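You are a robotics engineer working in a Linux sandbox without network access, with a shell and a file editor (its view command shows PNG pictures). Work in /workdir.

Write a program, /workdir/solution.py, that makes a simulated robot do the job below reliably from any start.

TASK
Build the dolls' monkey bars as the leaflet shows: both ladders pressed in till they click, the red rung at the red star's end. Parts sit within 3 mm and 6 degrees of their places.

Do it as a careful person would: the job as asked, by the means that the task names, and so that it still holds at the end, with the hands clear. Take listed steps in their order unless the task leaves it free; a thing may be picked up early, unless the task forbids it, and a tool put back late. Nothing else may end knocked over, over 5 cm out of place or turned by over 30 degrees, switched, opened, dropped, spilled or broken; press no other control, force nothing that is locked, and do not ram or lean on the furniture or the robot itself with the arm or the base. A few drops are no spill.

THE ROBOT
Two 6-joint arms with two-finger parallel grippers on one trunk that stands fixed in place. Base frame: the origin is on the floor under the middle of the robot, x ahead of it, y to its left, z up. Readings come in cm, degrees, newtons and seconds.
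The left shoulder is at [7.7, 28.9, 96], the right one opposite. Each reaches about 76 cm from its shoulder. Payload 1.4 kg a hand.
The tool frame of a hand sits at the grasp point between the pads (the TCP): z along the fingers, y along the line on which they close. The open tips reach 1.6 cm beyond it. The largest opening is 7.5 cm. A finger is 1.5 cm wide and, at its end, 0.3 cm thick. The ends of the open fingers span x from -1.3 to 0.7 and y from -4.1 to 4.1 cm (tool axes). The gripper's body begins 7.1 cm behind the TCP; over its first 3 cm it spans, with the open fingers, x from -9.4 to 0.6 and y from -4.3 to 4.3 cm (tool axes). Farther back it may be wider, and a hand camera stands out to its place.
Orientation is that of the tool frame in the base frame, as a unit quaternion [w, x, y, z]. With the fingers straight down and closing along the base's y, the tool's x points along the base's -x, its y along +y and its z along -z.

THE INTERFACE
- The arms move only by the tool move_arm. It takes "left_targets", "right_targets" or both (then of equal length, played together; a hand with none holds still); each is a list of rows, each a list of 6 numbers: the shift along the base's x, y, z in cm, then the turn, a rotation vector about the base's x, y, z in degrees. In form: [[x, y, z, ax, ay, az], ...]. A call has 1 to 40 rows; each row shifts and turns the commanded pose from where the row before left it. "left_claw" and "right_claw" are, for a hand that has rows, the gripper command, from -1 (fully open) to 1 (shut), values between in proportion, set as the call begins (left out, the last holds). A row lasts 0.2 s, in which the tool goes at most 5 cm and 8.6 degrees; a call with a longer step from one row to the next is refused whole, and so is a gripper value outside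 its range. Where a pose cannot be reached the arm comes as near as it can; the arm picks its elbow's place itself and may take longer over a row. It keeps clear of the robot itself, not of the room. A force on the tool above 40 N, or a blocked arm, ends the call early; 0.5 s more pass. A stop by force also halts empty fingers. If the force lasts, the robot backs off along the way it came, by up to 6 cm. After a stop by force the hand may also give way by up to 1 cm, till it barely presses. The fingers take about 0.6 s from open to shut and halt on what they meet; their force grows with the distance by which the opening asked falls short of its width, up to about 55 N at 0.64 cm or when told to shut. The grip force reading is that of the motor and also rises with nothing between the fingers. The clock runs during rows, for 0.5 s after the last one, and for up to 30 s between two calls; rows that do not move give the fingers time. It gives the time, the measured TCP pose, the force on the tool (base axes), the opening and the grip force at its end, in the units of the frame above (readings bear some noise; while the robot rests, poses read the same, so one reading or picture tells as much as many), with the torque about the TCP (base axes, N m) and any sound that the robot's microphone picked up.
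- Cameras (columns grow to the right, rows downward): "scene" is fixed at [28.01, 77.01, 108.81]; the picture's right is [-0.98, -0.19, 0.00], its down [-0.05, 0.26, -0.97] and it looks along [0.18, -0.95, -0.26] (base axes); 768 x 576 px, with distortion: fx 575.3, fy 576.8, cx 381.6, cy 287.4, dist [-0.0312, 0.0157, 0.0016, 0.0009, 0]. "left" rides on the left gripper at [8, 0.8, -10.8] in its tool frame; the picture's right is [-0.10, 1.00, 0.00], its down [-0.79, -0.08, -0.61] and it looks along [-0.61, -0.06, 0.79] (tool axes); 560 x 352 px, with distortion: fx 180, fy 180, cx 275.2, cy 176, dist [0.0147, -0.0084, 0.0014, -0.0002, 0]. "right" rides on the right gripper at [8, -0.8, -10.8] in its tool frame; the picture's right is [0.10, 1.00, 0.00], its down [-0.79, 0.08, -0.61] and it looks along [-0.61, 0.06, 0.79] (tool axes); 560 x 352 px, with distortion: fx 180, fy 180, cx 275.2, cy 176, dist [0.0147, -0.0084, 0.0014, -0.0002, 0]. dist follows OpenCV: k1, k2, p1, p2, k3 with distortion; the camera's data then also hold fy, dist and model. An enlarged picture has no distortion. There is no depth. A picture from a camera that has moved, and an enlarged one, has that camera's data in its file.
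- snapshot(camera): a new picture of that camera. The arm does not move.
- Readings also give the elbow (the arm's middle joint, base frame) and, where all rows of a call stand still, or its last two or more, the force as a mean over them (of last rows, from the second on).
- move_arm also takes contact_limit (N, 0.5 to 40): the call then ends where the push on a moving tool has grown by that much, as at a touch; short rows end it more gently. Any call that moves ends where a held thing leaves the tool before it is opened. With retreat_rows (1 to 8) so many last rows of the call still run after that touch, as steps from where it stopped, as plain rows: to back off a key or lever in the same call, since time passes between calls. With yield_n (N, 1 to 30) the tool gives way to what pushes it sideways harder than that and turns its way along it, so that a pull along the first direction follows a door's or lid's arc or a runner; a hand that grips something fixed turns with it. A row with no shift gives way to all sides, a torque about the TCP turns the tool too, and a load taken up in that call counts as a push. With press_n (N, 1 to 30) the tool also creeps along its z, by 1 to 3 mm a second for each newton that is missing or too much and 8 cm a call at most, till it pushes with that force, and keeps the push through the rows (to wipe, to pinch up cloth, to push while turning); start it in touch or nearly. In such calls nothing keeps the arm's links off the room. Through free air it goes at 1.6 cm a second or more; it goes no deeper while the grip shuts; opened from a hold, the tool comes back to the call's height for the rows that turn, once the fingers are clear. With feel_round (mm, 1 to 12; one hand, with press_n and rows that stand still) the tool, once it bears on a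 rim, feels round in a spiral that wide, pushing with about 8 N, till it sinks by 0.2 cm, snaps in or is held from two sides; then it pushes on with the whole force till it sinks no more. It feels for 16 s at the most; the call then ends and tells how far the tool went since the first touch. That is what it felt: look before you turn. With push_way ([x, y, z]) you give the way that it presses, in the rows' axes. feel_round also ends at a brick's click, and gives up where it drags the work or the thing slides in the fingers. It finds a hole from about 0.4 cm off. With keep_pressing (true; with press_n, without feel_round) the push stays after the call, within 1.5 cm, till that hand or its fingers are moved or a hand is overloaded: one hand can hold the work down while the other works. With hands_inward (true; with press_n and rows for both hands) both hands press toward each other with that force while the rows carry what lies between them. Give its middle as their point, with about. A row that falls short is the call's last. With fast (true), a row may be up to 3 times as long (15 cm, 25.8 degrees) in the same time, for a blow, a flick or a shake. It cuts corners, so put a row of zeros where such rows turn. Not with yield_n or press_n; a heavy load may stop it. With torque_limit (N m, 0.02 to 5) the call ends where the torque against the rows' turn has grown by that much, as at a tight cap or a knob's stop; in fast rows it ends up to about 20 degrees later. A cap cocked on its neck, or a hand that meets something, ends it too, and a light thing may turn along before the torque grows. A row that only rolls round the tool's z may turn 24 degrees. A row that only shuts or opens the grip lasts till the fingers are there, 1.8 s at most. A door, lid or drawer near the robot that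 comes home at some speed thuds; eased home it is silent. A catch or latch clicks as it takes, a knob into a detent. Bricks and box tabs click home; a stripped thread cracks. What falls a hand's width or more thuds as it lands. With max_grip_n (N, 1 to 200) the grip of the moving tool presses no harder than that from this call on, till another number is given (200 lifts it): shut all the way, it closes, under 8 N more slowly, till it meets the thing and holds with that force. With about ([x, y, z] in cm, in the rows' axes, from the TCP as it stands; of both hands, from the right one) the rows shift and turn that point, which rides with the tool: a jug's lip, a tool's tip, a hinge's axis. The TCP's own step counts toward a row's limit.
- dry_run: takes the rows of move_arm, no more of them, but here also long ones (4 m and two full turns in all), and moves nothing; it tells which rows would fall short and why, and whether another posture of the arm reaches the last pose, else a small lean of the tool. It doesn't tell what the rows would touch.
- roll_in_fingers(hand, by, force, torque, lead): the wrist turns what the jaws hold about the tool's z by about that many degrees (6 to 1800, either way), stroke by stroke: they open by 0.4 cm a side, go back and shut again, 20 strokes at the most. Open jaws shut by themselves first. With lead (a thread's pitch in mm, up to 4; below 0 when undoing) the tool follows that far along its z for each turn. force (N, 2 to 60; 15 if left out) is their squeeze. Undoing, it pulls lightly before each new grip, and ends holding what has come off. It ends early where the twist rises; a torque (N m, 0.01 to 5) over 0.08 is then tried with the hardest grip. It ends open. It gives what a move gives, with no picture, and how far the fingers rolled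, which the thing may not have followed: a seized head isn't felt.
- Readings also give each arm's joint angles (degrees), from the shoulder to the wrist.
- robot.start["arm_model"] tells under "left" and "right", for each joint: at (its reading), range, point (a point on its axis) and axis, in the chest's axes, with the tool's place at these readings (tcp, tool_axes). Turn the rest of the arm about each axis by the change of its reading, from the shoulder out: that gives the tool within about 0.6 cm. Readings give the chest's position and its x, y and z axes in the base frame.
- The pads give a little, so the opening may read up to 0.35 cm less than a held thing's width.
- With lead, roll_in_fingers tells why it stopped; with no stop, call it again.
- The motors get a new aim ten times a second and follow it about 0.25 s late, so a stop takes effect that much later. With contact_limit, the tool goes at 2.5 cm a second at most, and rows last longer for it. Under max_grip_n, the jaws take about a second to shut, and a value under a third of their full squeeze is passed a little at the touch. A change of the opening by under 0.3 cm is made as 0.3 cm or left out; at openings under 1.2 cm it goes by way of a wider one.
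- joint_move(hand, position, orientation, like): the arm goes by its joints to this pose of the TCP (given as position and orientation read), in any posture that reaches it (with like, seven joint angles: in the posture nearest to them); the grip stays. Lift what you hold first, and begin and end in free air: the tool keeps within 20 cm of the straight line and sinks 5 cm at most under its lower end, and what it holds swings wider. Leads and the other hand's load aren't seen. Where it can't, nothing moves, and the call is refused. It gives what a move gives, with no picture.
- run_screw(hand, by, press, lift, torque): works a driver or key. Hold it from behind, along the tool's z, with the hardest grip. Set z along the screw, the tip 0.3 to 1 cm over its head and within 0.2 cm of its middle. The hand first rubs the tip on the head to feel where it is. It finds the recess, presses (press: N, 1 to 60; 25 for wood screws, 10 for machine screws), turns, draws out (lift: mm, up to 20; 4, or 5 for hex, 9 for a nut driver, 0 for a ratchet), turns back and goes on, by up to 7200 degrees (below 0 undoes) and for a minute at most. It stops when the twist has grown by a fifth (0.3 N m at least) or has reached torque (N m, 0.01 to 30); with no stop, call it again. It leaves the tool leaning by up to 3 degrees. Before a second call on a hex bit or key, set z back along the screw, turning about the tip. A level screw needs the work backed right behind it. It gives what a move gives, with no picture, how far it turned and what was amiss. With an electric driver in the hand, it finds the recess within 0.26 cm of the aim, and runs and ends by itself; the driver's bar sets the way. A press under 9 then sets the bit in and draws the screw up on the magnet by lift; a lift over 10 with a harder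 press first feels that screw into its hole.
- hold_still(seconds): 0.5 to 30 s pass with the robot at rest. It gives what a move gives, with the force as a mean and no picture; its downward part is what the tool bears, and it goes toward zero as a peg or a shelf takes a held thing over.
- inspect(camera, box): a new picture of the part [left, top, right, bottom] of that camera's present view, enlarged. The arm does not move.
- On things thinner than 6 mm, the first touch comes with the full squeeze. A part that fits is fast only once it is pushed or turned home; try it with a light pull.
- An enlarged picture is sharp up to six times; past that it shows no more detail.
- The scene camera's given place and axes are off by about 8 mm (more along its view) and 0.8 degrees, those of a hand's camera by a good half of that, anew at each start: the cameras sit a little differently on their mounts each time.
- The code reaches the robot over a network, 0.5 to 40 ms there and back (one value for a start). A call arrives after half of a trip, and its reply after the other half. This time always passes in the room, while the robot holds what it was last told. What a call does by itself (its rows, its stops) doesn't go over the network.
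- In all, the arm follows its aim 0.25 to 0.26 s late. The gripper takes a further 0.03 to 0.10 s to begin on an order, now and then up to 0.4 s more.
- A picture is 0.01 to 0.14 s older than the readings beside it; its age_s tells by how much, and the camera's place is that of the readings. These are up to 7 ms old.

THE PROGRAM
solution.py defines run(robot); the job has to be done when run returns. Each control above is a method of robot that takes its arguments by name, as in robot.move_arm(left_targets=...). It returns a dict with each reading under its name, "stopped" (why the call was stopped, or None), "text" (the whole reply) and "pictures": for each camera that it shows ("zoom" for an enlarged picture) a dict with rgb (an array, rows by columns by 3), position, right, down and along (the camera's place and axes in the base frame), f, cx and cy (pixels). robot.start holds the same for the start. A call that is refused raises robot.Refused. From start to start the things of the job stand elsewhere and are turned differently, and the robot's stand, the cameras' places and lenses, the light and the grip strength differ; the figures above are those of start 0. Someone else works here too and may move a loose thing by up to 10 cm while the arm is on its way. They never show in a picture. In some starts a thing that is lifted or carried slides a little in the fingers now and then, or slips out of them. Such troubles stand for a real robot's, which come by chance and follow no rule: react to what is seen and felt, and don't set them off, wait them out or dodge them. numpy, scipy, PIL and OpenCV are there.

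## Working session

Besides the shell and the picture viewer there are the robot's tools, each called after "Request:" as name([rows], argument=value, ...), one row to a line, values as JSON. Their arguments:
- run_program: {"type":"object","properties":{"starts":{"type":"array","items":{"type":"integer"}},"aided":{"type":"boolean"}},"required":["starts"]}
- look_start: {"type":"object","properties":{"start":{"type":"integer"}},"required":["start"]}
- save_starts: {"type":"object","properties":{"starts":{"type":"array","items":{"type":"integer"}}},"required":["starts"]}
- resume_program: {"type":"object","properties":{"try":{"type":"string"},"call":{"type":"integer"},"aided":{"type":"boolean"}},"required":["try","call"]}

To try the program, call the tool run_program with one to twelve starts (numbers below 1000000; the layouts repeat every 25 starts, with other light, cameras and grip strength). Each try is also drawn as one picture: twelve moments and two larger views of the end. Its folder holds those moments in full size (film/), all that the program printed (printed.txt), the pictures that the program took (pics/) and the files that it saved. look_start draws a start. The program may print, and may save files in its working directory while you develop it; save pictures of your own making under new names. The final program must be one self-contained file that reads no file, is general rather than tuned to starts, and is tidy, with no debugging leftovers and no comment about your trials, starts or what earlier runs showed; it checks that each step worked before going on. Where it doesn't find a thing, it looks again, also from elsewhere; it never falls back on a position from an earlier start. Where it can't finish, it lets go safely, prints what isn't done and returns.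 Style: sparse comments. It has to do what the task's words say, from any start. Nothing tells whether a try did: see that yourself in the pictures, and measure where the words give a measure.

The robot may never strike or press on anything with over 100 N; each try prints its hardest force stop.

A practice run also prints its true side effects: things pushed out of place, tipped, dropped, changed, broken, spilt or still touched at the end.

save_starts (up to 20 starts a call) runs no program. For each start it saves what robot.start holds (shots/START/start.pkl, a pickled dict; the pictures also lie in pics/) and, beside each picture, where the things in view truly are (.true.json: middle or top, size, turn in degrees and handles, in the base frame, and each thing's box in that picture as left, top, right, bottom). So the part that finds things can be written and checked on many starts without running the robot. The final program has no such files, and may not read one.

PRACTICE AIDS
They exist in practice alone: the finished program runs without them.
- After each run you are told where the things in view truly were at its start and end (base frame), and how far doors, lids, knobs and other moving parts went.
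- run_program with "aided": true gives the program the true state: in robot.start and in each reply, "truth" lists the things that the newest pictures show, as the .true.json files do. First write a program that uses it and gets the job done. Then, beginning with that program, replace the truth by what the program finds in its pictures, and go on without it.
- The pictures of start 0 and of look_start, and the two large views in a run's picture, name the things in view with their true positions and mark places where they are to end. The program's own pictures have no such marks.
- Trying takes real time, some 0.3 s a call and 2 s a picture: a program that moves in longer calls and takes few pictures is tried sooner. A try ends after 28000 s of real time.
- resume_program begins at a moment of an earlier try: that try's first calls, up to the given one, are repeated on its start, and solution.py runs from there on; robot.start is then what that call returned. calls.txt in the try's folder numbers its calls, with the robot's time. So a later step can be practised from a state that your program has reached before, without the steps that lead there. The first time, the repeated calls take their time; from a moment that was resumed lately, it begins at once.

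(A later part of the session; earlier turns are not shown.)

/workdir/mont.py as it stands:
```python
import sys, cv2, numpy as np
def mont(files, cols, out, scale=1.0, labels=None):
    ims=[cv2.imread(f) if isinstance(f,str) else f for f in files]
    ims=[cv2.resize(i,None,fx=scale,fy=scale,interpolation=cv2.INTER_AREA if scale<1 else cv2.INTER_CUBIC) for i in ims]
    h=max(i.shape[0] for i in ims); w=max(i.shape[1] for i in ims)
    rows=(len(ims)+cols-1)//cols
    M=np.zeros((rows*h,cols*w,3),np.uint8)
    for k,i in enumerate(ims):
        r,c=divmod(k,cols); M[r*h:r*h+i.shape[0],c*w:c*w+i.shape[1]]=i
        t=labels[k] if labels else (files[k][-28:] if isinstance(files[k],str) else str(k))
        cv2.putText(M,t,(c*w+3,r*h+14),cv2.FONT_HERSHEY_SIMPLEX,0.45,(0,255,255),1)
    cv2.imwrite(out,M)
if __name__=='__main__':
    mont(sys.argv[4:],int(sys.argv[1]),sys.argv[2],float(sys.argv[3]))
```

```bash
cd /workdir; cat src/g_parts.py src/f_find.py
```

```text
# ---------------------------------------------------------------- the parts, their places and how to hold them

TIP_CORNER = np.array([0.6, 0, 1.55])
HALF_TURNS = (np.eye(4), turn(z=180))
CUBE = np.array(list(itertools.product((-1, 1), repeat=3)))


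class Grasp:
    """A tool pose in a part's frame, the way (tool axes) off the part, the width held and the opening around it."""

    def __init__(self, T, away, width, opening, cost=0.0):
        self.T, self.away, self.width, self.opening, self.cost = T, np.asarray(away), width, opening, cost

    def clear(self, tool, more=0.0):
        return tool @ pose(self.away + unit(self.away) * more)


def pinch(frame, lean, depth, top, *jaws):
    """Grasp that closes along a frame's y, the fingertips at this depth under its origin; top is the part's."""
    R = reaching((0, 0, 0), 0, lean)[:3, :3]
    corner = np.array([0.55 * math.sin(math.radians(lean)) - 0.6 * math.cos(math.radians(lean)), 0, -depth])
    return Grasp(frame @ pose(corner - R @ TIP_CORNER, R), R[2] * (depth + top + 0.45), *jaws)


def along(p, x):
    """Pose with this x and its z as nearly up as can be."""
    y = unit(np.cross(EZ, x))
    return pose(p, np.column_stack([x, y, np.cross(x, y)]))


def nearest(poses, T):
    return min(poses, key=lambda other: apart(other, T)[1])


class Part(Body):
    """A part of the kit: T is None while it is lost, and place is set while it sits in the build.

    Each kind gives: rests, groups of attitudes in which it may lie; keys, the points that go in first; entry, how far
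    they go in; leeway, how well they have to be lined up; short, by how much to aim short of the place, since the hand
    drifts outward as it bears down; force, the hardest push it may need; twins, the poses that serve alike in its
    place; turns, the axes about which a turn shows; slants, from where to sight it; details, what to enlarge.
    """
    twins, turns, details, slants, short, clicks = HALF_TURNS, np.eye(3), (), (0,), 0.0, False

    def __init__(self, name, shape):
        super().__init__(shape, None)
        self.name, self.place, self.hue = name, None, None

    def middle(self):
        return apply(self.T, self.shape.middle)

    def matched(self, T):
        """The one of the poses alike to T that is turned as the part is."""
        return nearest([T @ half for half in HALF_TURNS], self.T)

    def misfit(self, T):
        """How far the part's keys and middle are from where they would be at pose T."""
        points = np.vstack([self.keys, self.shape.middle])
        return apply(self.T, points) - apply(self.matched(T), points)


class Ladder(Part):
    flat = shift(z=TABLE + 0.6) @ turn(x=90) @ shift(z=-PEG_TOP / 2)
    rests = [[shift(z=TABLE + 0.7), shift(z=TABLE)], [flat, turn(z=180) @ flat]]
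    balls = np.array([(x, 0, z, 1.1, 0.3) for x in (-2.7, 0, 2.7) for z in np.linspace(1.1, 15, 8)])
    keys, details = np.array([[-2.4, 0, 0], [2.4, 0, 0]]), [CUBE * (3, 1.2, 1.5) + (0, 0, 1.5)]
    entry, leeway, short, force, slants, clicks = 1.0, 0.05, 0.16, 27, (-25, 25, -15, 15, 0), True

    def grasps(self, T):
        if T[2, 2] > 0.7:
            for half, z, lean in itertools.product(HALF_TURNS, BARS[2:], (55, 62, 70, 77)):
                tool = half @ reaching((-0.8, 0, z + 0.1), 0, lean)
                yield Grasp(tool, (0, 0, -5.6), 1.2, 3.4, abs(lean - 70) / 40 + (z - BARS[2]) / 10)
            return
        face = turn(x=-90 * np.sign(T[2, 1]))
        for half, lean, z in itertools.product(HALF_TURNS, (0, 15, 30, 40, 48), BARS[2:4]):
            yield pinch(shift(z=z) @ face @ half, lean, 0.4, 0.6, 0.7, 2.2)
            for x in (-3, 3) if lean < 20 else ():
                yield pinch(shift(x, 0, z + 1.4) @ face @ turn(z=90) @ half, lean, 0.4, 0.6, 1.3, 3.0, 0.5)

    def stopovers(self):
        """Attitudes to let go in on the table, each with the one it comes to rest in."""
        rests = self.rests[0][1:] if self.T[2, 2] > 0.7 else self.rests[1] + [T @ turn(z=180) for T in self.rests[1]]
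        return [(raised(rest, 0.05), rest) for rest in rests]


class Rail(Part):
    rests = [[shift(z=TABLE + RAIL_HALF) @ turn(x=roll) for roll in (0, 180, 90, -90)]]
    balls = np.array([(x, 0, 0, 0.9, 0.3) for x in np.linspace(-SPAN, SPAN, 13)])
    keys, details = np.array([[-SPAN, 0, -RAIL_HALF], [SPAN, 0, -RAIL_HALF]]), [CUBE * 2.5 + (x, 0, 1) for x in (-SPAN, SPAN)]
    entry, leeway, short, force = PEG_TOP - SHOULDER, 0.07, 0.1, 6

    @staticmethod
    def roll(T):
        return 90 * round(math.degrees(math.atan2(T[2, 1], T[2, 2])) / 90)

    def grasps(self, T):
        roll = self.roll(T)
        for half, lean, x in itertools.product(HALF_TURNS, (0, 15, 28, 36, 40, 44, 48, 51), (-5.1, -1.7, 1.7, 5.1)):
            frame, cost = shift(x) @ turn(x=-roll) @ half, abs(x) / 8
            if roll == 0 and lean > 20:
                yield pinch(frame @ turn(z=90), lean, -NOTCH_FLOOR - 0.1, RAIL_HALF, 2.6, 2.97, cost)
            yield pinch(frame, lean, 0.5, RAIL_HALF, *((1.8, 2.8) if roll % 180 else (1.2, 2.4)), cost + 0.3)

    def stopovers(self):
        """A rail that lies wrong is let go aslant, so that it tips over by a quarter turn."""
        roll, upright = self.roll(self.T), self.rests[0][0]
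        tipped = [(raised(upright @ turn(x=roll + 55 * way), 1.0), upright @ turn(x=roll + 90 * way))
                  for way in (-1, 1) if abs((roll + 90 * way + 180) % 360 - 180) < abs(roll)]
        return tipped + [(raised(upright @ turn(x=roll), 0.15), upright @ turn(x=roll))]


class Rung(Part):
    rests = [[shift(z=TABLE + 1.6), shift(z=TABLE + 0.61), shift(z=BASE_TOP + 0.61)]]
    twins = [half @ turn(x=spin) for half in HALF_TURNS for spin in (0, -12, 12, -24, 24, -34, 34)]
    balls = np.array([(x, 0, 0, 0.61, 0.3) for x in np.linspace(-3.9, 3.9, 7)])
    keys, turns = np.array([[-PEG_X, 0, 0], [PEG_X, 0, 0]]), (EY, EZ)
    entry, leeway, force = RAIL_HALF - NOTCH_FLOOR, 0.1, 3

    def grasps(self, T):
        for half, lean in itertools.product(HALF_TURNS, (0, 15, 28, 36, 42, 47, 51)):
            frame = inv(T) @ along(T[:3, 3], T[:3, 0]) @ half
            yield pinch(frame, lean, 0.6 if T[2, 3] > TABLE + 1.2 else 0.42, 0.61, 1.2, 2.5)

    def matched(self, T):
        T = nearest([T @ half for half in HALF_TURNS], along(self.T[:3, 3], self.T[:3, 0]))
        return T @ turn(x=rotvec(inv(T) @ self.T)[0])

    def stopovers(self):
        return [(raised(self.rests[0][1], 0.1), self.rests[0][1])]


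class Place:
    """A place in the build, given in the base's frame, with the places that carry it."""

    def __init__(self, name, base, local, supports=()):
        self.name, self.base, self.local, self.supports, self.part = name, base, local, supports, None

    def pose(self):
        """Where a part belongs here, as its supports stand."""
        if not self.supports or not all(place.part for place in self.supports):
            return self.base.T @ self.local
        a, b = (apply(nearest([place.part.T @ half for half in HALF_TURNS], self.base.T @ place.local),
                      apply(inv(place.local), self.local[:3, 3]) * [1, 0, 1]) for place in self.supports)
        return along((a + b) / 2, unit(b - a))

    def entered_by(self, part):
        off = part.misfit(self.pose())
        return off[:, 2].max() < part.entry - 0.4 and np.abs(off[:, :2]).max() < 0.4

    def take(self, part):
        part.place, self.part = self, part


def places_on(base):
    """The leaflet's steps in order."""
    ladders = [Place('ladder', base, shift(0, y, SEAT)) for y in (-SPAN, SPAN)]
    height = SEAT + SHOULDER + RAIL_HALF
    rails = [Place('rail', base, shift(x, 0, height) @ turn(z=90), ladders) for x in (PEG_X, -PEG_X)]
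    rungs = [Place(f'{colour} rung', base, shift(0, (2 - k) * NOTCH_PITCH, height + NOTCH_FLOOR + NECK), rails[::-1])
             for k, colour in enumerate(RUNG_HUES)]
    return ladders + rails + rungs


# ---------------------------------------------------------------- finding things and calibrating

CELL = 0.3
GRID = np.stack(np.meshgrid(np.arange(18, 82, CELL), np.arange(-58, 48, CELL), indexing='ij'), -1)


def plan_view(views, colour, levels):
    """For each cell of the table, how well the pictures agree on the colour at these heights."""
    total, count = 0.0, 0
    for view in views:
        image = view.rgb.min(-1) if colour == 'white' else likeness(view.rgb, colour).astype(np.float32)
        for z in levels:
            uv, depth = view.project(np.dstack([GRID, np.full(GRID.shape[:2], z)]))
            shown = view.shows(uv, depth)
            total, count = total + shown * view.sample(uv, image), count + shown
    return (total / np.maximum(count, 1)).astype(np.float32)


def sightings(shape, rest, views, count):
    """The likeliest places and turns on the table of a shape that rests in this attitude and height."""
    points = apply(rest, shape.points)
    low, high = points[:, 2].min(), points[:, 2].max()
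    plan = plan_view(views, shape.colour, np.linspace(low, high, 3 + int(high - low) // 4)[1:-1])
    half = int(np.linalg.norm(points[:, :2], axis=1).max() / CELL) + 7
    yaws, scores = np.arange(0, 180, 5.0), []
    for yaw in yaws:
        cells = np.round((apply(turn(z=yaw), points)[:, 1::-1] / CELL + half) * 8).astype(np.int32)
        inside = np.zeros((2 * half + 1,) * 2, np.uint8)
        for piece in shape.pieces:
            cv2.fillConvexPoly(inside, cv2.convexHull(cells[piece]), 1, shift=3)
        distance = ndimage.distance_transform_edt(1 - inside)
        across = np.tensordot(rot([0, 0, yaw])[:2, 1], np.indices(inside.shape) - half, 1)
        rims = [(distance > 2) & (distance < 6) & (across * side > 0) for side in (-1, 1)]
        scores.append(np.min([cv2.filter2D(plan, -1, np.float32(inside / inside.sum() - rim / rim.sum()))
                              for rim in rims], 0))
    best, turns = np.max(scores, 0), yaws[np.argmax(scores, 0)]
    peaks = np.argwhere((best == ndimage.maximum_filter(best, 9)) & (best > 0.06))
    peaks = sorted(map(tuple, peaks), key=lambda cell: -best[cell])[:count]
    return [shift(*GRID[cell]) @ turn(z=turns[cell]) for cell in peaks]


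def resting(T, rests):
    """The pose most like T of a thing that lies in one of these attitudes."""
    def pose_of(rest):
        spin = T[:3, :3] @ rest[:3, :3].T
        turned = turn(z=math.degrees(math.atan2(spin[1, 0] - spin[0, 1], spin[0, 0] + spin[1, 1]))) @ rest
        return pose(np.r_[T[:2, 3], rest[2, 3]], turned[:3, :3])

    return min(map(pose_of, rests), key=lambda other: np.dot(apart(other, T), (10, 1)))


def attitudes(T, rests, eye):
    """The poses in each of these attitudes that lie on the same line of sight as T."""
    spot = resting(T, rests) @ inv(min(rests, key=lambda rest: np.linalg.norm(rest[2] - T[2])))
    slant = (eye - T[:3, 3]) / (eye[2] - T[2, 3]) * [1, 1, 0]
    return [pose(slant * (rest[2, 3] - T[2, 3])) @ spot @ rest for rest in rests]


def on_table(rests, eye):
    """Gives the poses to try around that of a thing that lies in one of these attitudes."""
    steps = [shift(x) for x in (1, -1, 2, -2, 3.4, -3.4)] + [shift(y=y) for y in (1.2, -1.2)]
    steps += [turn(z=by) for by in (9, -9, 20, -20)] + [shift(x) @ turn(z=by) for x in (-1.6, 1.6) for by in (-9, 9)]

    def seeds(T):
        rest = min(rests, key=lambda rest: np.linalg.norm(rest[2] - T[2]))
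        return attitudes(T, rests, eye) + [resting(T, rests) @ inv(rest) @ step @ rest for step in steps]

    return seeds


def in_air(middle, turns):
    """Gives the poses to try around that of a thing that may have shifted, or turned about these axes."""
    steps = [pose(by * axis) for axis in np.eye(3) for by in (-1.3, 1.3)] + [shift(3.4), shift(-3.4)]
    steps += [turn(*(by * axis)) for by in (-10, 10, -24, 24) for axis in turns]
    return lambda T: [T @ pose(middle) @ step @ pose(-middle) for step in steps]


def try_place(shape, T, freedom, views, screens):
    """A trial fit, which leaves the cameras of the views as they are."""
    body, views = Body(shape, T, freedom), [copy.copy(view) for view in views]
    cameras = {view.camera: Body(None, view.camera.T, CAMERA_PLAY) for view in views}
    for view in views:
        view.camera = cameras[view.camera]
    fit([body], views, (1.2, 0.7, 0.4, 0.1), screens)
    return body


def hunt(best, seeds, views, screens):
    """Fits a body anew from the seeds around its best pose so far, for as long as that helps."""
    for _ in range(4):
        start = best
        for T in seeds(start.T):
            best = max(best, try_place(best.shape, T, best.freedom, views, screens), key=Body.merit)
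            if best.merit() > 0.88:
                return best
        if best.merit() < start.merit() + 0.04:
            break
    return best


def hue_of(T, views):
    """The hue of the rung at this pose, mostly from where it is neither pale nor overexposed."""
    points = apply(T, np.vstack([np.outer(np.linspace(-1.8, 1.8, 15), EX) + 0.3 * aside for aside in (EY, -EY, EZ, -EZ)]))
    rgb = np.vstack([view.sample(view.project(points)[0], view.rgb)[view.shows(*view.project(points))] for view in views])
    hue, sat, val = hsv(rgb)
    return np.angle(np.sum(sat ** 4 * (1.02 - val) * np.exp(1j * np.radians(hue))), deg=True)


def fit_base(view, guess):
    body = Body(BASE, guess, play(3, 5))
    view.camera.freedom = FIXED
    fit([body], [view], (2.5, 1.5, 0.8, 0.4, 0.1))
    return body


def spot_base(view):
    rest = shift(z=BASE_TOP)
    found = [fit_base(view, spot @ turn(z=half) @ rest) for spot in sightings(BASE, rest, [view], 2) for half in (0, 180)]
    return max((body for body in found if body.seen(0.6, 60)), key=lambda body: body.count, default=None)


def fit_fingertips(arm):
    """Where the camera sits on the hand, as its pictures of the fingers tell."""
    known, anchor = play(0.8, 0.45), arm.T @ arm.mount
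    seeds = [anchor @ shift(z=along) for along in (0, -0.8, 0.8, -1.6, 1.6)]
    for opening in (FULL_OPENING, 3.0):
        arm.grip(opening)
        fingers = Body(fingertip_shape(arm.opening), arm.T)
        view = arm.picture(arm.camera(), apply(arm.T, fingers.shape.points), 1.5)
        view.cover[:], cameras = 1e3, []
        for seed in seeds:
            view.camera = Body(None, seed, known)
            view.camera.anchor = anchor
            fit([fingers], [view], (0.8, 0.5, 0.25, 0.1))
            cameras.append(view.camera)
        best = max(cameras, key=lambda camera: camera.share)
        if not best.seen(0.55, 80):
            return None
        known, anchor, seeds = best.known, best.T, [best.T]
    return inv(arm.T) @ anchor


def calibrate(arms, mounts, glimpses):
    """Sets the arms' joint offsets, camera mounts and feet so that all glimpses of the base agree; returns its pose."""
    tips = np.array([[0, -2, 0.5], [0, 2, 0.5]])
    usual = np.r_[1.5, 1.5, 1.5, 1.5, 2.5, 3.5, np.repeat([0.7, 0.45, 0.4, 0.6], 3)]

    def unpack(x):
        return shift(x[0], x[1], BASE_TOP) @ turn(z=x[2]), [
            (arm, offsets, moved(arm.mount, on_hand), Kinematics(moved(arm.drive.root, on_stand)))
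            for arm, (offsets, on_hand, on_stand) in zip(arms, x[3:].reshape(2, 3, 6))]

    def misfit(x):
        (base, models), terms = unpack(x), [x[3:] / np.tile(usual, 2)]
        for arm, offsets, mount, kin in models:
            if mounts[arm] is not None:
                terms.append((apply(mount @ inv(mounts[arm]), tips) - tips).ravel() / 0.015)
            terms += [gap(base, kin.forward(motors + offsets) @ mount @ seen) / np.repeat([0.07, 0.12], 3)
                      for owner, motors, seen in glimpses if owner is arm]
        return np.concatenate(terms)

    arm, motors, seen = glimpses[0]
    first = arm.kin.forward(motors) @ arm.mount @ seen
    x = least_squares(misfit, np.r_[first[:2, 3], heading(first[:3, 0]), np.zeros(36)], ftol=1e-4).x
    base, models = unpack(least_squares(misfit, x, loss='soft_l1', f_scale=2, ftol=1e-4).x)
    for arm, offsets, mount, kin in models:
        arm.offsets, arm.mount, arm.kin = offsets, mount, kin
    return base
```

```bash
cd /workdir; cat src/d_arm.py src/e_plan.py exp/dev.py
```

```text
# ---------------------------------------------------------------- the robot

FRICTION = np.array([0.32, 0.75, 0.4, 0.35, 0.25, 0.28])
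SLIP = np.array([0.06, 0.2, 0.15, 0.2, 0.2, 0.2])
STIFFNESS = np.radians([75, 75, 80, 16, 10, 10])
BACKLASH = np.array([0.13, 0, 0, 0, 0.04, 0])
JOINTS = np.arange(6)
FULL_OPENING = 7.5
CAMERA_PLAY = play(0.25, 0.35)
PALM = np.array([(x, y, -8.6, 1.6, 0.5) for x in np.linspace(-8.2, -0.6, 5) for y in (-3.1, 0, 3.1)])
BALL = np.vstack([OCTANT * signs for signs in itertools.product((-1, 1), repeat=3)])


class Setback(Exception):
    """A step did not work out."""


def camera_pose(picture):
    axes = np.column_stack([picture['right'], picture['down'], picture['along']])
    return pose(picture['position'], Rotation.from_matrix(axes).as_matrix())


def placed(T, balls):
    return np.column_stack([apply(T, balls[:, :3]), balls[:, 3:]])


@functools.lru_cache(maxsize=None)
def hand_balls(opening):
    """The hand as balls in the tool frame: centre, radius and the room each needs; the camera's come last."""
    balls = []
    for z in (1.43, 1.0, 0.5, 0, -0.6, -1.3, -2.2, -3.3, -4.6, -6):
        front, back, inner, outer = (np.interp(-z, -FINGER[:, 0], FINGER[:, k]) for k in range(1, 5))
        r = (outer - inner) / 2
        for x in np.linspace(back + r, front - r, 3 if z > -1 else 4):
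            balls += [(x, s * (opening / 2 + inner + r), z, r, 0.1 - 0.08 * min(z, 0)) for s in (-1, 1)]
    balls += list(PALM) + [(-4.4, 0, z, 3.1, 1) for z in (-11, -14, -17)]
    balls += [(x, 0, -12, 0.9, 0.6) for x in (0, 2, 4, 6)] + [(9, y, -11.7, 1.8, 0.6) for y in (-0.8, 0.8)]
    return np.array(balls)


UPPER_ARM_BALLS = np.array([(0, 0, z, 4.5, 2) for z in np.linspace(0, UPPER_ARM, 5)])
FOREARM_BALLS = np.array([(-6 * min(z / 6, 1), 0, z, 4.2, 2) for z in np.linspace(4, FOREARM[1], 5)])
WRIST_BALLS = np.array([(-4, 0, 3, 3.6, 1.2), (-6.5, 0, WRIST, 3.6, 1.2)])


class Arm:
    """One arm, steered in joint space. Its true joints are the motors' readings plus calibrated offsets."""

    def __init__(self, rig, hand):
        start = rig.robot.start
        self.rig, self.hand, self.side = rig, hand, 1 if hand == 'left' else -1
        model = start['arm_model'][hand]
        foot = np.round(start['chest position'], 1) + [*model['point'][0][:2], 0]
        self.kin = self.drive = Kinematics(pose(foot))
        self.sense = np.sign(model['axis'][0][2])
        self.offsets, self.lag = np.zeros(6), np.array([-FRICTION, FRICTION])
        self.motors = self.command = None
        self.read(start)
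        self.lens = start['pictures'][hand]
        self.mount = inv(self.T) @ camera_pose(self.lens)
        self.load = self.hold = self.grasp = None
        self.drift = np.eye(4)

    def read(self, reply):
        def value(name):
            return np.array(reply[f'{self.hand}_{name}'])

        rough = (value('joint angles')[[0, 1, 3, 4, 5, 6]] - [0, 0, 0, 0, 90, 0]) * self.sense ** np.array([1, 0, 0, 0, 1, 1])
        tool = pose(value('position'), Rotation.from_quat(np.roll(value('orientation'), -1)).as_matrix())
        weights = 1 / np.repeat([0.01, 0.04], 3)
        A = np.vstack([self.drive.jacobian(rough) * weights[:, None], np.eye(6) / 0.03])
        b = np.r_[gap(self.drive.forward(rough), tool) * weights, np.zeros(6)]
        self.encoders = rough + np.linalg.lstsq(A, b, rcond=None)[0]
        if self.motors is None:
            self.motors = self.command = self.encoders
        pulled = np.where(np.abs(self.command - self.encoders) > 0.1, np.sign(self.command - self.encoders), 0)
        self.motors = np.clip(self.motors - 1e3 * pulled, self.encoders - BACKLASH, self.encoders + BACKLASH)
        self.opening, self.force = float(value('gripper_width')), value('wrist_force')

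    @property
    def q(self):
        return self.motors + self.offsets

    @property
    def T(self):
        return self.kin.forward(self.q)

    def posture(self, T, margin=4.0):
        q = self.kin.inverse(T)
        return q if q is not None and self.slack(q) > margin else None

    def slack(self, q):
        """How far the nearest joint is from its end."""
        return min((q - self.offsets - JOINT_LOW).min(), (JOINT_HIGH - q + self.offsets).min())

    def balls(self, q=None, opening=None):
        shoulder, elbow, pitch, _, tool = self.kin.frames(self.q if q is None else q)
        hand = hand_balls(round(self.opening if opening is None else opening, 1))
        return np.vstack([placed(shoulder, UPPER_ARM_BALLS), placed(elbow, FOREARM_BALLS), placed(pitch, WRIST_BALLS),
                          placed(tool, hand)])

    def laden(self, q=None):
        """The arm's balls with those of the part it holds."""
        q = self.q if q is None else q
        load = [placed(self.kin.forward(q) @ self.hold, self.load.balls)] if self.load else []
        return np.vstack([self.balls(q)] + load)

    def squared_hold(self):
        """The held part's pose in the hand, turned to lie flat on the pads."""
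        return pose(R=rot(np.degrees(np.cross(self.hold[:3, :3] @ self.grasp.T[:3, 1], EY)))) @ self.hold

    def empty(self):
        return self.opening < self.grasp.width - 0.5

    def pieces(self, own_camera):
        """Convex pieces of the arm that hide things from a camera."""
        hand = finger_pieces(self.opening, ((0, 3), (2, 4), (3, 5))) + [block((-9.6, 1), (-4.7, 4.7), (-10.5, -6.7), 0.1)]
        big = [b for b in self.balls()[:-6 if own_camera else None] if b[3] > 1.7]
        return [apply(self.T, p) for p in hand] + [b[:3] + b[3] * BALL for b in big]

    def send(self, commands, speed=3.5, **options):
        """Plays a path of motor commands as rows that start and end gently."""
        dense = [self.command]
        for command in commands:
            dense += list(np.linspace(dense[-1], command, int(np.abs(command - dense[-1]).max() / 2) + 2)[1:])
        poses = [self.drive.forward(q) for q in dense]
        steps = [max(np.array(apart(a, b)) / [speed, 2 * speed]) + 1e-9 for a, b in zip(poses, poses[1:])]
        way = np.r_[0, np.cumsum(steps)]
        count = math.ceil(way[-1]) + (2 if way[-1] > 0.7 else 0)
        pace = np.minimum(1, np.minimum(np.arange(count) + 1, count - np.arange(count)) * 0.35)
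        marks = np.r_[0, np.cumsum(pace)] / pace.sum() * way[-1]
        stations = np.column_stack([np.interp(marks, way, joint) for joint in np.transpose(dense)])
        poses = [self.drive.forward(q) for q in stations]
        rows = [gap(a, b).tolist() for a, b in zip(poses, poses[1:])] + [[0.0] * 6]
        self.command = commands[-1]
        for first in range(0, len(rows), 40):
            stopped = self.rig.move(**{self.hand + '_targets': rows[first:first + 40]}, **options)
            if stopped:
                self.command = self.encoders
                raise Setback(stopped)

    def travel(self, path, speed=3.5):
        lead, self.drift = self.lag[(path[-1] > ([self.q] + path)[-2]).astype(int), JOINTS], np.eye(4)
        self.send([q - self.offsets for q in path[:-1]] + [path[-1] - self.offsets + lead], speed)

    def follow(self, path, speed=1.5, least=SLIP * 0.7):
        """Goes through nearby postures, aiming beyond them by what friction is expected to take."""
        before, last = self.motors, path[-1] - self.q
        way, moving = (last > 0).astype(int), np.abs(last) > least
        self.send([np.where(moving, q - self.offsets + self.lag[way, JOINTS], self.command) for q in path], speed)
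        stuck = np.abs(self.motors - before) < SLIP / 2
        change = 0.6 * (self.command - self.motors - self.lag[way, JOINTS]) + stuck * np.sign(last) * (SLIP + BACKLASH) / 2
        self.lag[way, JOINTS] += moving * change
        self.lag = np.clip(self.lag, [-2 * FRICTION - 0.3, -FRICTION / 2], [FRICTION / 2, 2 * FRICTION + 0.3])

    def line(self, T, speed=1.5):
        start, way = self.T, gap(self.T, T)
        count = math.ceil(max(np.linalg.norm(way[:3]), np.linalg.norm(way[3:]) / 3, 0.1))
        path = [self.q] + [self.posture(moved(start, way * (k + 1) / count), 1.0) for k in range(count)]
        if any(q is None for q in path):
            raise Setback('a straight move is out of reach')
        self.follow(path, speed)

    def settle(self, T, points, leeway, tries=6):
        """Nudges single joints till the tool's points are within leeway (sideways, in height, in turn) of pose T."""
        for left in range(tries, -1, -1):
            now = self.T
            weights = np.vstack([lever(now[:3, :3] @ p) / np.array(leeway)[[0, 0, 1], None] for p in points]
                                + [np.eye(6)[3:] / leeway[2]])
            error = weights @ gap(now, T)
            if np.abs(error).max() < 1 or not left:
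                return np.abs(error).max()
            self.follow([self.q + best_nudge(weights @ self.kin.jacobian(self.q), error)], least=0)

    def push(self, T, point, force):
        """Loads the joints' springs so that a point of the tool, held at pose T, bears on its work with this force."""
        q = self.kin.inverse(T)
        torque = np.degrees(lever(T[:3, :3] @ point) @ self.kin.jacobian(q)).T @ force / 100
        self.send([q - self.offsets + torque / STIFFNESS + FRICTION * np.tanh(torque / 0.2)], 1.5)

    def grip(self, opening):
        self.send([self.command], **{self.hand + '_claw': 1 - 2 * opening / FULL_OPENING})

    def camera(self):
        return Body(None, self.T @ self.mount, CAMERA_PLAY)

    def picture(self, camera, points=None, margin=1.0):
        """An undistorted view, enlarged to these points."""
        size = np.array(self.lens['rgb'].shape[1::-1])
        low, high = np.zeros(2), size
        if points is not None:
            c = apply(inv(camera.T), points)
            depth = np.maximum(c[:, 2:], 2)
            uv = c[:, :2] / depth * self.lens['f'] + [self.lens['cx'], self.lens['cy']]
            rim = margin * self.lens['f'] / depth
            low, high = np.clip((uv - rim).min(0), 0, size), np.clip((uv + rim).max(0), 0, size)
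            half = size / 2 * max(((high - low) / size).max(), 1 / 6)
            middle = np.clip((low + high) / 2, half, size - half)
            low, high = middle - half, middle + half
        reply = self.rig.robot.inspect(camera=self.hand, box=[int(round(v)) for v in (*low, *high)])
        self.rig.listen(reply)
        view = View(reply['pictures']['zoom'], camera)
        view.hide([p for arm in self.rig.arms for p in arm.pieces(arm is self)])
        return view

    def looking(self, eye, target, roll=0.0):
        """Tool pose that puts the camera at eye, with the target in the free part of its picture."""
        sight = np.asarray(target, float) - eye
        R = reaching((0, 0, 0), heading(sight), angle(sight, -EZ) - 19)[:3, :3]
        R = rot(unit(sight) * roll) @ R
        return pose(eye - R @ self.mount[:3, 3], R)


def best_nudge(A, error):
    """The joint steps that best take up an error, given that each joint that moves also slips at random."""
    scatter, options = (np.linalg.norm(A, axis=0) * SLIP) ** 2, []
    for used in list(itertools.product((0, 1), repeat=6))[1:]:
        B = A * used
        step = np.linalg.solve(B.T @ B + 0.3 * np.eye(6), B.T @ error)
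        options.append((np.sum((error - B @ step) ** 2) + scatter @ used + 0.3 * step @ step, tuple(step)))
    return np.array(min(options)[1])


class Rig:
    def __init__(self, robot):
        self.robot, self.clicked = robot, False
        self.arms = [Arm(self, hand) for hand in HANDS]

    def other(self, arm):
        return self.arms[arm is self.arms[0]]

    def move(self, **rows):
        try:
            reply = self.robot.move_arm(**rows)
        except self.robot.Refused as refusal:
            return str(refusal)
        for arm in self.arms:
            arm.read(reply)
        self.listen(reply)
        return reply['stopped']

    def listen(self, reply):
        self.clicked |= any(word in str(reply.get('heard')) for word in ('snap', 'click'))


# ---------------------------------------------------------------- keeping clear

class Obstacles:
    """Oriented boxes, each given as a pose with low and high corners."""

    def __init__(self, boxes):
        self.R = np.hstack([T[:3, :3] for T, _ in boxes])
        self.centres = np.array([T[:3, 3] @ T[:3, :3] + np.mean(box, 0) for T, box in boxes])
        self.halves = np.array([np.ptp(box, axis=0) / 2 for _, box in boxes])

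    def room(self, balls):
        """The least distance that the balls keep, beyond the room they need."""
        d = np.abs((balls[:, :3] @ self.R).reshape(len(balls), -1, 3) - self.centres) - self.halves
        distance = np.linalg.norm(np.maximum(d, 0), axis=-1) + np.minimum(d.max(-1), 0)
        return (distance.min(1) - balls[:, 3] - balls[:, 4]).min()


def room_between(a, b):
    a, b = a[a[:, 3] > 0.6], b[b[:, 3] > 0.6]
    return (np.linalg.norm(a[:, None, :3] - b[:, :3], axis=-1) - a[:, None, 3] - b[:, 3]).min() - 3


def hidden(eye, points, balls):
    sight = points - eye
    along = np.clip((balls[:, :3] - eye) @ sight.T / np.sum(sight ** 2, 1), 0, 1)
    miss = np.linalg.norm(eye + along[..., None] * sight - balls[:, None, :3], axis=-1)
    return (miss < balls[:, 3:4] + 0.3).any(0)


def visible(arm, q, points, balls, opening=None):
    """Which points the arm's camera has in its picture from posture q, past its own hand and these balls."""
    camera = arm.kin.forward(q) @ arm.mount
    c = apply(inv(camera), points)
    framed = (np.abs(c[:, 0]) < 1.4 * c[:, 2]) & (np.abs(c[:, 1]) < 0.9 * c[:, 2])
    return framed & ~hidden(camera[:3, 3], points, np.vstack([arm.balls(q, opening)[:-6], balls]))


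def route(arm, goal, room):
    """A joint path along which room(q) stays ample, or None."""
    start, rng = arm.q, np.random.default_rng(0)
    ends = (room(start), room(goal))
    length = np.array([1, 0.9, 0.7, 0.45, 0.35, 0.25])

    def needed(q):
        return min(1.5, *(r - 0.3 + 0.15 * np.linalg.norm((q - e) * length) for r, e in zip(ends, (start, goal))))

    def free(a, b):
        between = np.linspace(a, b, int(np.linalg.norm((b - a) * length) / 1.5) + 2)[1:-1]
        return all(room(q) > needed(q) for q in rng.permutation(between))

    if free(start, goal):
        return [goal]
    nodes = [start, goal]
    for end, up, back in itertools.product((start, goal), (0, 4, 9, 15, 22), (0, 6, 14)):
        T = arm.kin.forward(end)
        nodes.append(arm.posture(moved(T, up * EZ - back * unit((T[:3, 3] - arm.kin.root[:3, 3]) * [1, 1, 0]))))
    nodes = [q for q in nodes if q is not None]
    for _ in range(80):
        a, b = rng.choice(nodes, 2)
        nodes.append(a + (b - a) * rng.random() + rng.normal(size=6) * 12)
    nodes = nodes[:2] + [q for q in nodes[2:] if arm.slack(q) > 4 and room(q) > needed(q)]
    queue, done = [(0.0, 0.0, [0])], set()
    while queue:
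        _, cost, path = heapq.heappop(queue)
        if path[-1] in done or len(path) > 1 and not free(nodes[path[-2]], nodes[path[-1]]):
            continue
        if path[-1] == 1:
            return [nodes[k] for k in path[1:]]
        done.add(path[-1])
        for k in set(range(len(nodes))) - done:
            total = cost + 5 + np.linalg.norm((nodes[k] - nodes[path[-1]]) * length)
            heapq.heappush(queue, (total + np.linalg.norm((goal - nodes[k]) * length), total, path + [k]))
    return None


import pickle,time,traceback
np.set_printoptions(precision=2,suppress=True,linewidth=190)
def draw(view,bodies):
    im=np.ascontiguousarray((view.rgb[...,::-1]*255).astype('u1'))
    for b in bodies:
        s=contour(b,view,[o for o in bodies if o is not b],4.)
        if len(s)<3: continue
        e=Edges(b,view,s,.1);at=view.project(apply(b.T,e.local))[0]
        for a,h in zip(at,e.hits()): cv2.circle(im,tuple(np.round(a*8).astype(int)),6,(0,255,0) if h else (0,0,255),-1,cv2.LINE_AA,3)
    return im
N=[0]
def log(self,what,arm,part,d,place=None):
    N[0]+=1;W=self.world;bodies=[W.base]+W.known()
    print(f'  {N[0]} {what} {part.name} s{part.share:.2f}/{part.count} d',d,*(['off',part.misfit(place.pose())[:2].ravel()] if what=='aim' else []),'cams',*[f'{c.share:.2f}/{c.count}/{apart(c.T,c.anchor)[0]:.1f}' for c in {v.camera:v for v in W.views}])
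    dump(f'look{N[0]:03d}.pkl',W.views,[(getattr(b,'name','base'),b.T) for b in bodies],what=what,part=bodies.index(part) if part in bodies else None)
def dump(f,views,bodies,**k):
    pickle.dump(dict(views=[dict(pic=dict(rgb=cv2.imencode('.jpg',(v.rgb*255).round().astype('u1'),[1,97])[1],f=v.f,cx=v.centre[0],cy=v.centre[1]),T=v.camera.T,anchor=v.camera.anchor,cover=cv2.imencode('.png',np.minimum(v.cover*4,255).astype('u1'))[1]) for v in views],bodies=bodies,**k),open(f,'wb'))
Job.log=log
def note(self,t):
    print(f'== t{self.rig.robot.t:.0f} c{self.rig.robot.n}',t.part.name,t.arm.hand,'cost',round(t.cost,1),t.grasp.T[:3,3],'lean',round(angle(t.grasp.T[:3,2],-t.part.T[2,:3])),'w',t.grasp.width,'spin',round(angle(t.twin[:3,2],EZ)),'from',t.part.middle(),'' if t.place else ('stopover',t.goal[:3,3],round(heading(t.goal[:3,0]))))
Job.note=note
_survey=World.survey
def survey(W):
    _survey(W);print('  base',W.base.T[:3,3],round(heading(W.base.T[:3,0]),1),*[a.offsets for a in W.rig.arms])
World.survey=survey
_search=World.search
M=[0]
def search(W,shape,rests,views,hint=None):
    V=[];cv=W.close_views
    def spy(p):
        c=cv(p);V.extend(c);return c
    W.close_views=spy;R=_search(W,shape,rests,views,hint);del W.close_views;M[0]+=1;T=R and R[0]
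    print('  search',M[0],shape.colour,len(shape.pieces),None if T is None else T[:3,3],*(['hue',round(hue_of(*R))] if R and len(shape.pieces)==4 else []))
    dump(f'search{M[0]:03d}.pkl',V[:12],[(getattr(b,'name','base'),b.T) for b in [W.base]+W.known()],T=T,colour=shape.colour,pieces=len(shape.pieces))
    return R
World.search=search
_find=World.find
def find(W,views=()):
    if views: dump('survey.pkl',views,[('base',W.base.T)])
    _find(W,views)
World.find=find
class Spy:
    def __init__(s,r): s.r,s.start,s.n,s.t,s.Refused=r,r.start,0,0,r.Refused
    def inspect(s,**k): s.n+=1;return s.r.inspect(**k)
    def move_arm(s,**k):
        r=s.r.move_arm(**k);s.n+=1;s.t=r['t']
        odd=[l for l in r['text'].split('\n') if not l.startswith(('t:','left','right','chest','stops so'))]
        if r['stopped'] or odd: print('   !!',s.n,odd)
        return r
import builtins
LOG=[]
def print(*a,**k):
    line=' '.join(map(str,a));open('log.txt','a').write(line+'\n')
    if not line.startswith((' ','==')): LOG.append(line[:160] if 'Traceback' not in line else line[-600:])
def run(robot):
    t=time.time();job=Job(Spy(robot))
    try: job.build();job.finish()
    except Exception: print(traceback.format_exc())
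    print('time',round(time.time()-t))
    builtins.print('\n'.join(LOG)[-900:])
```

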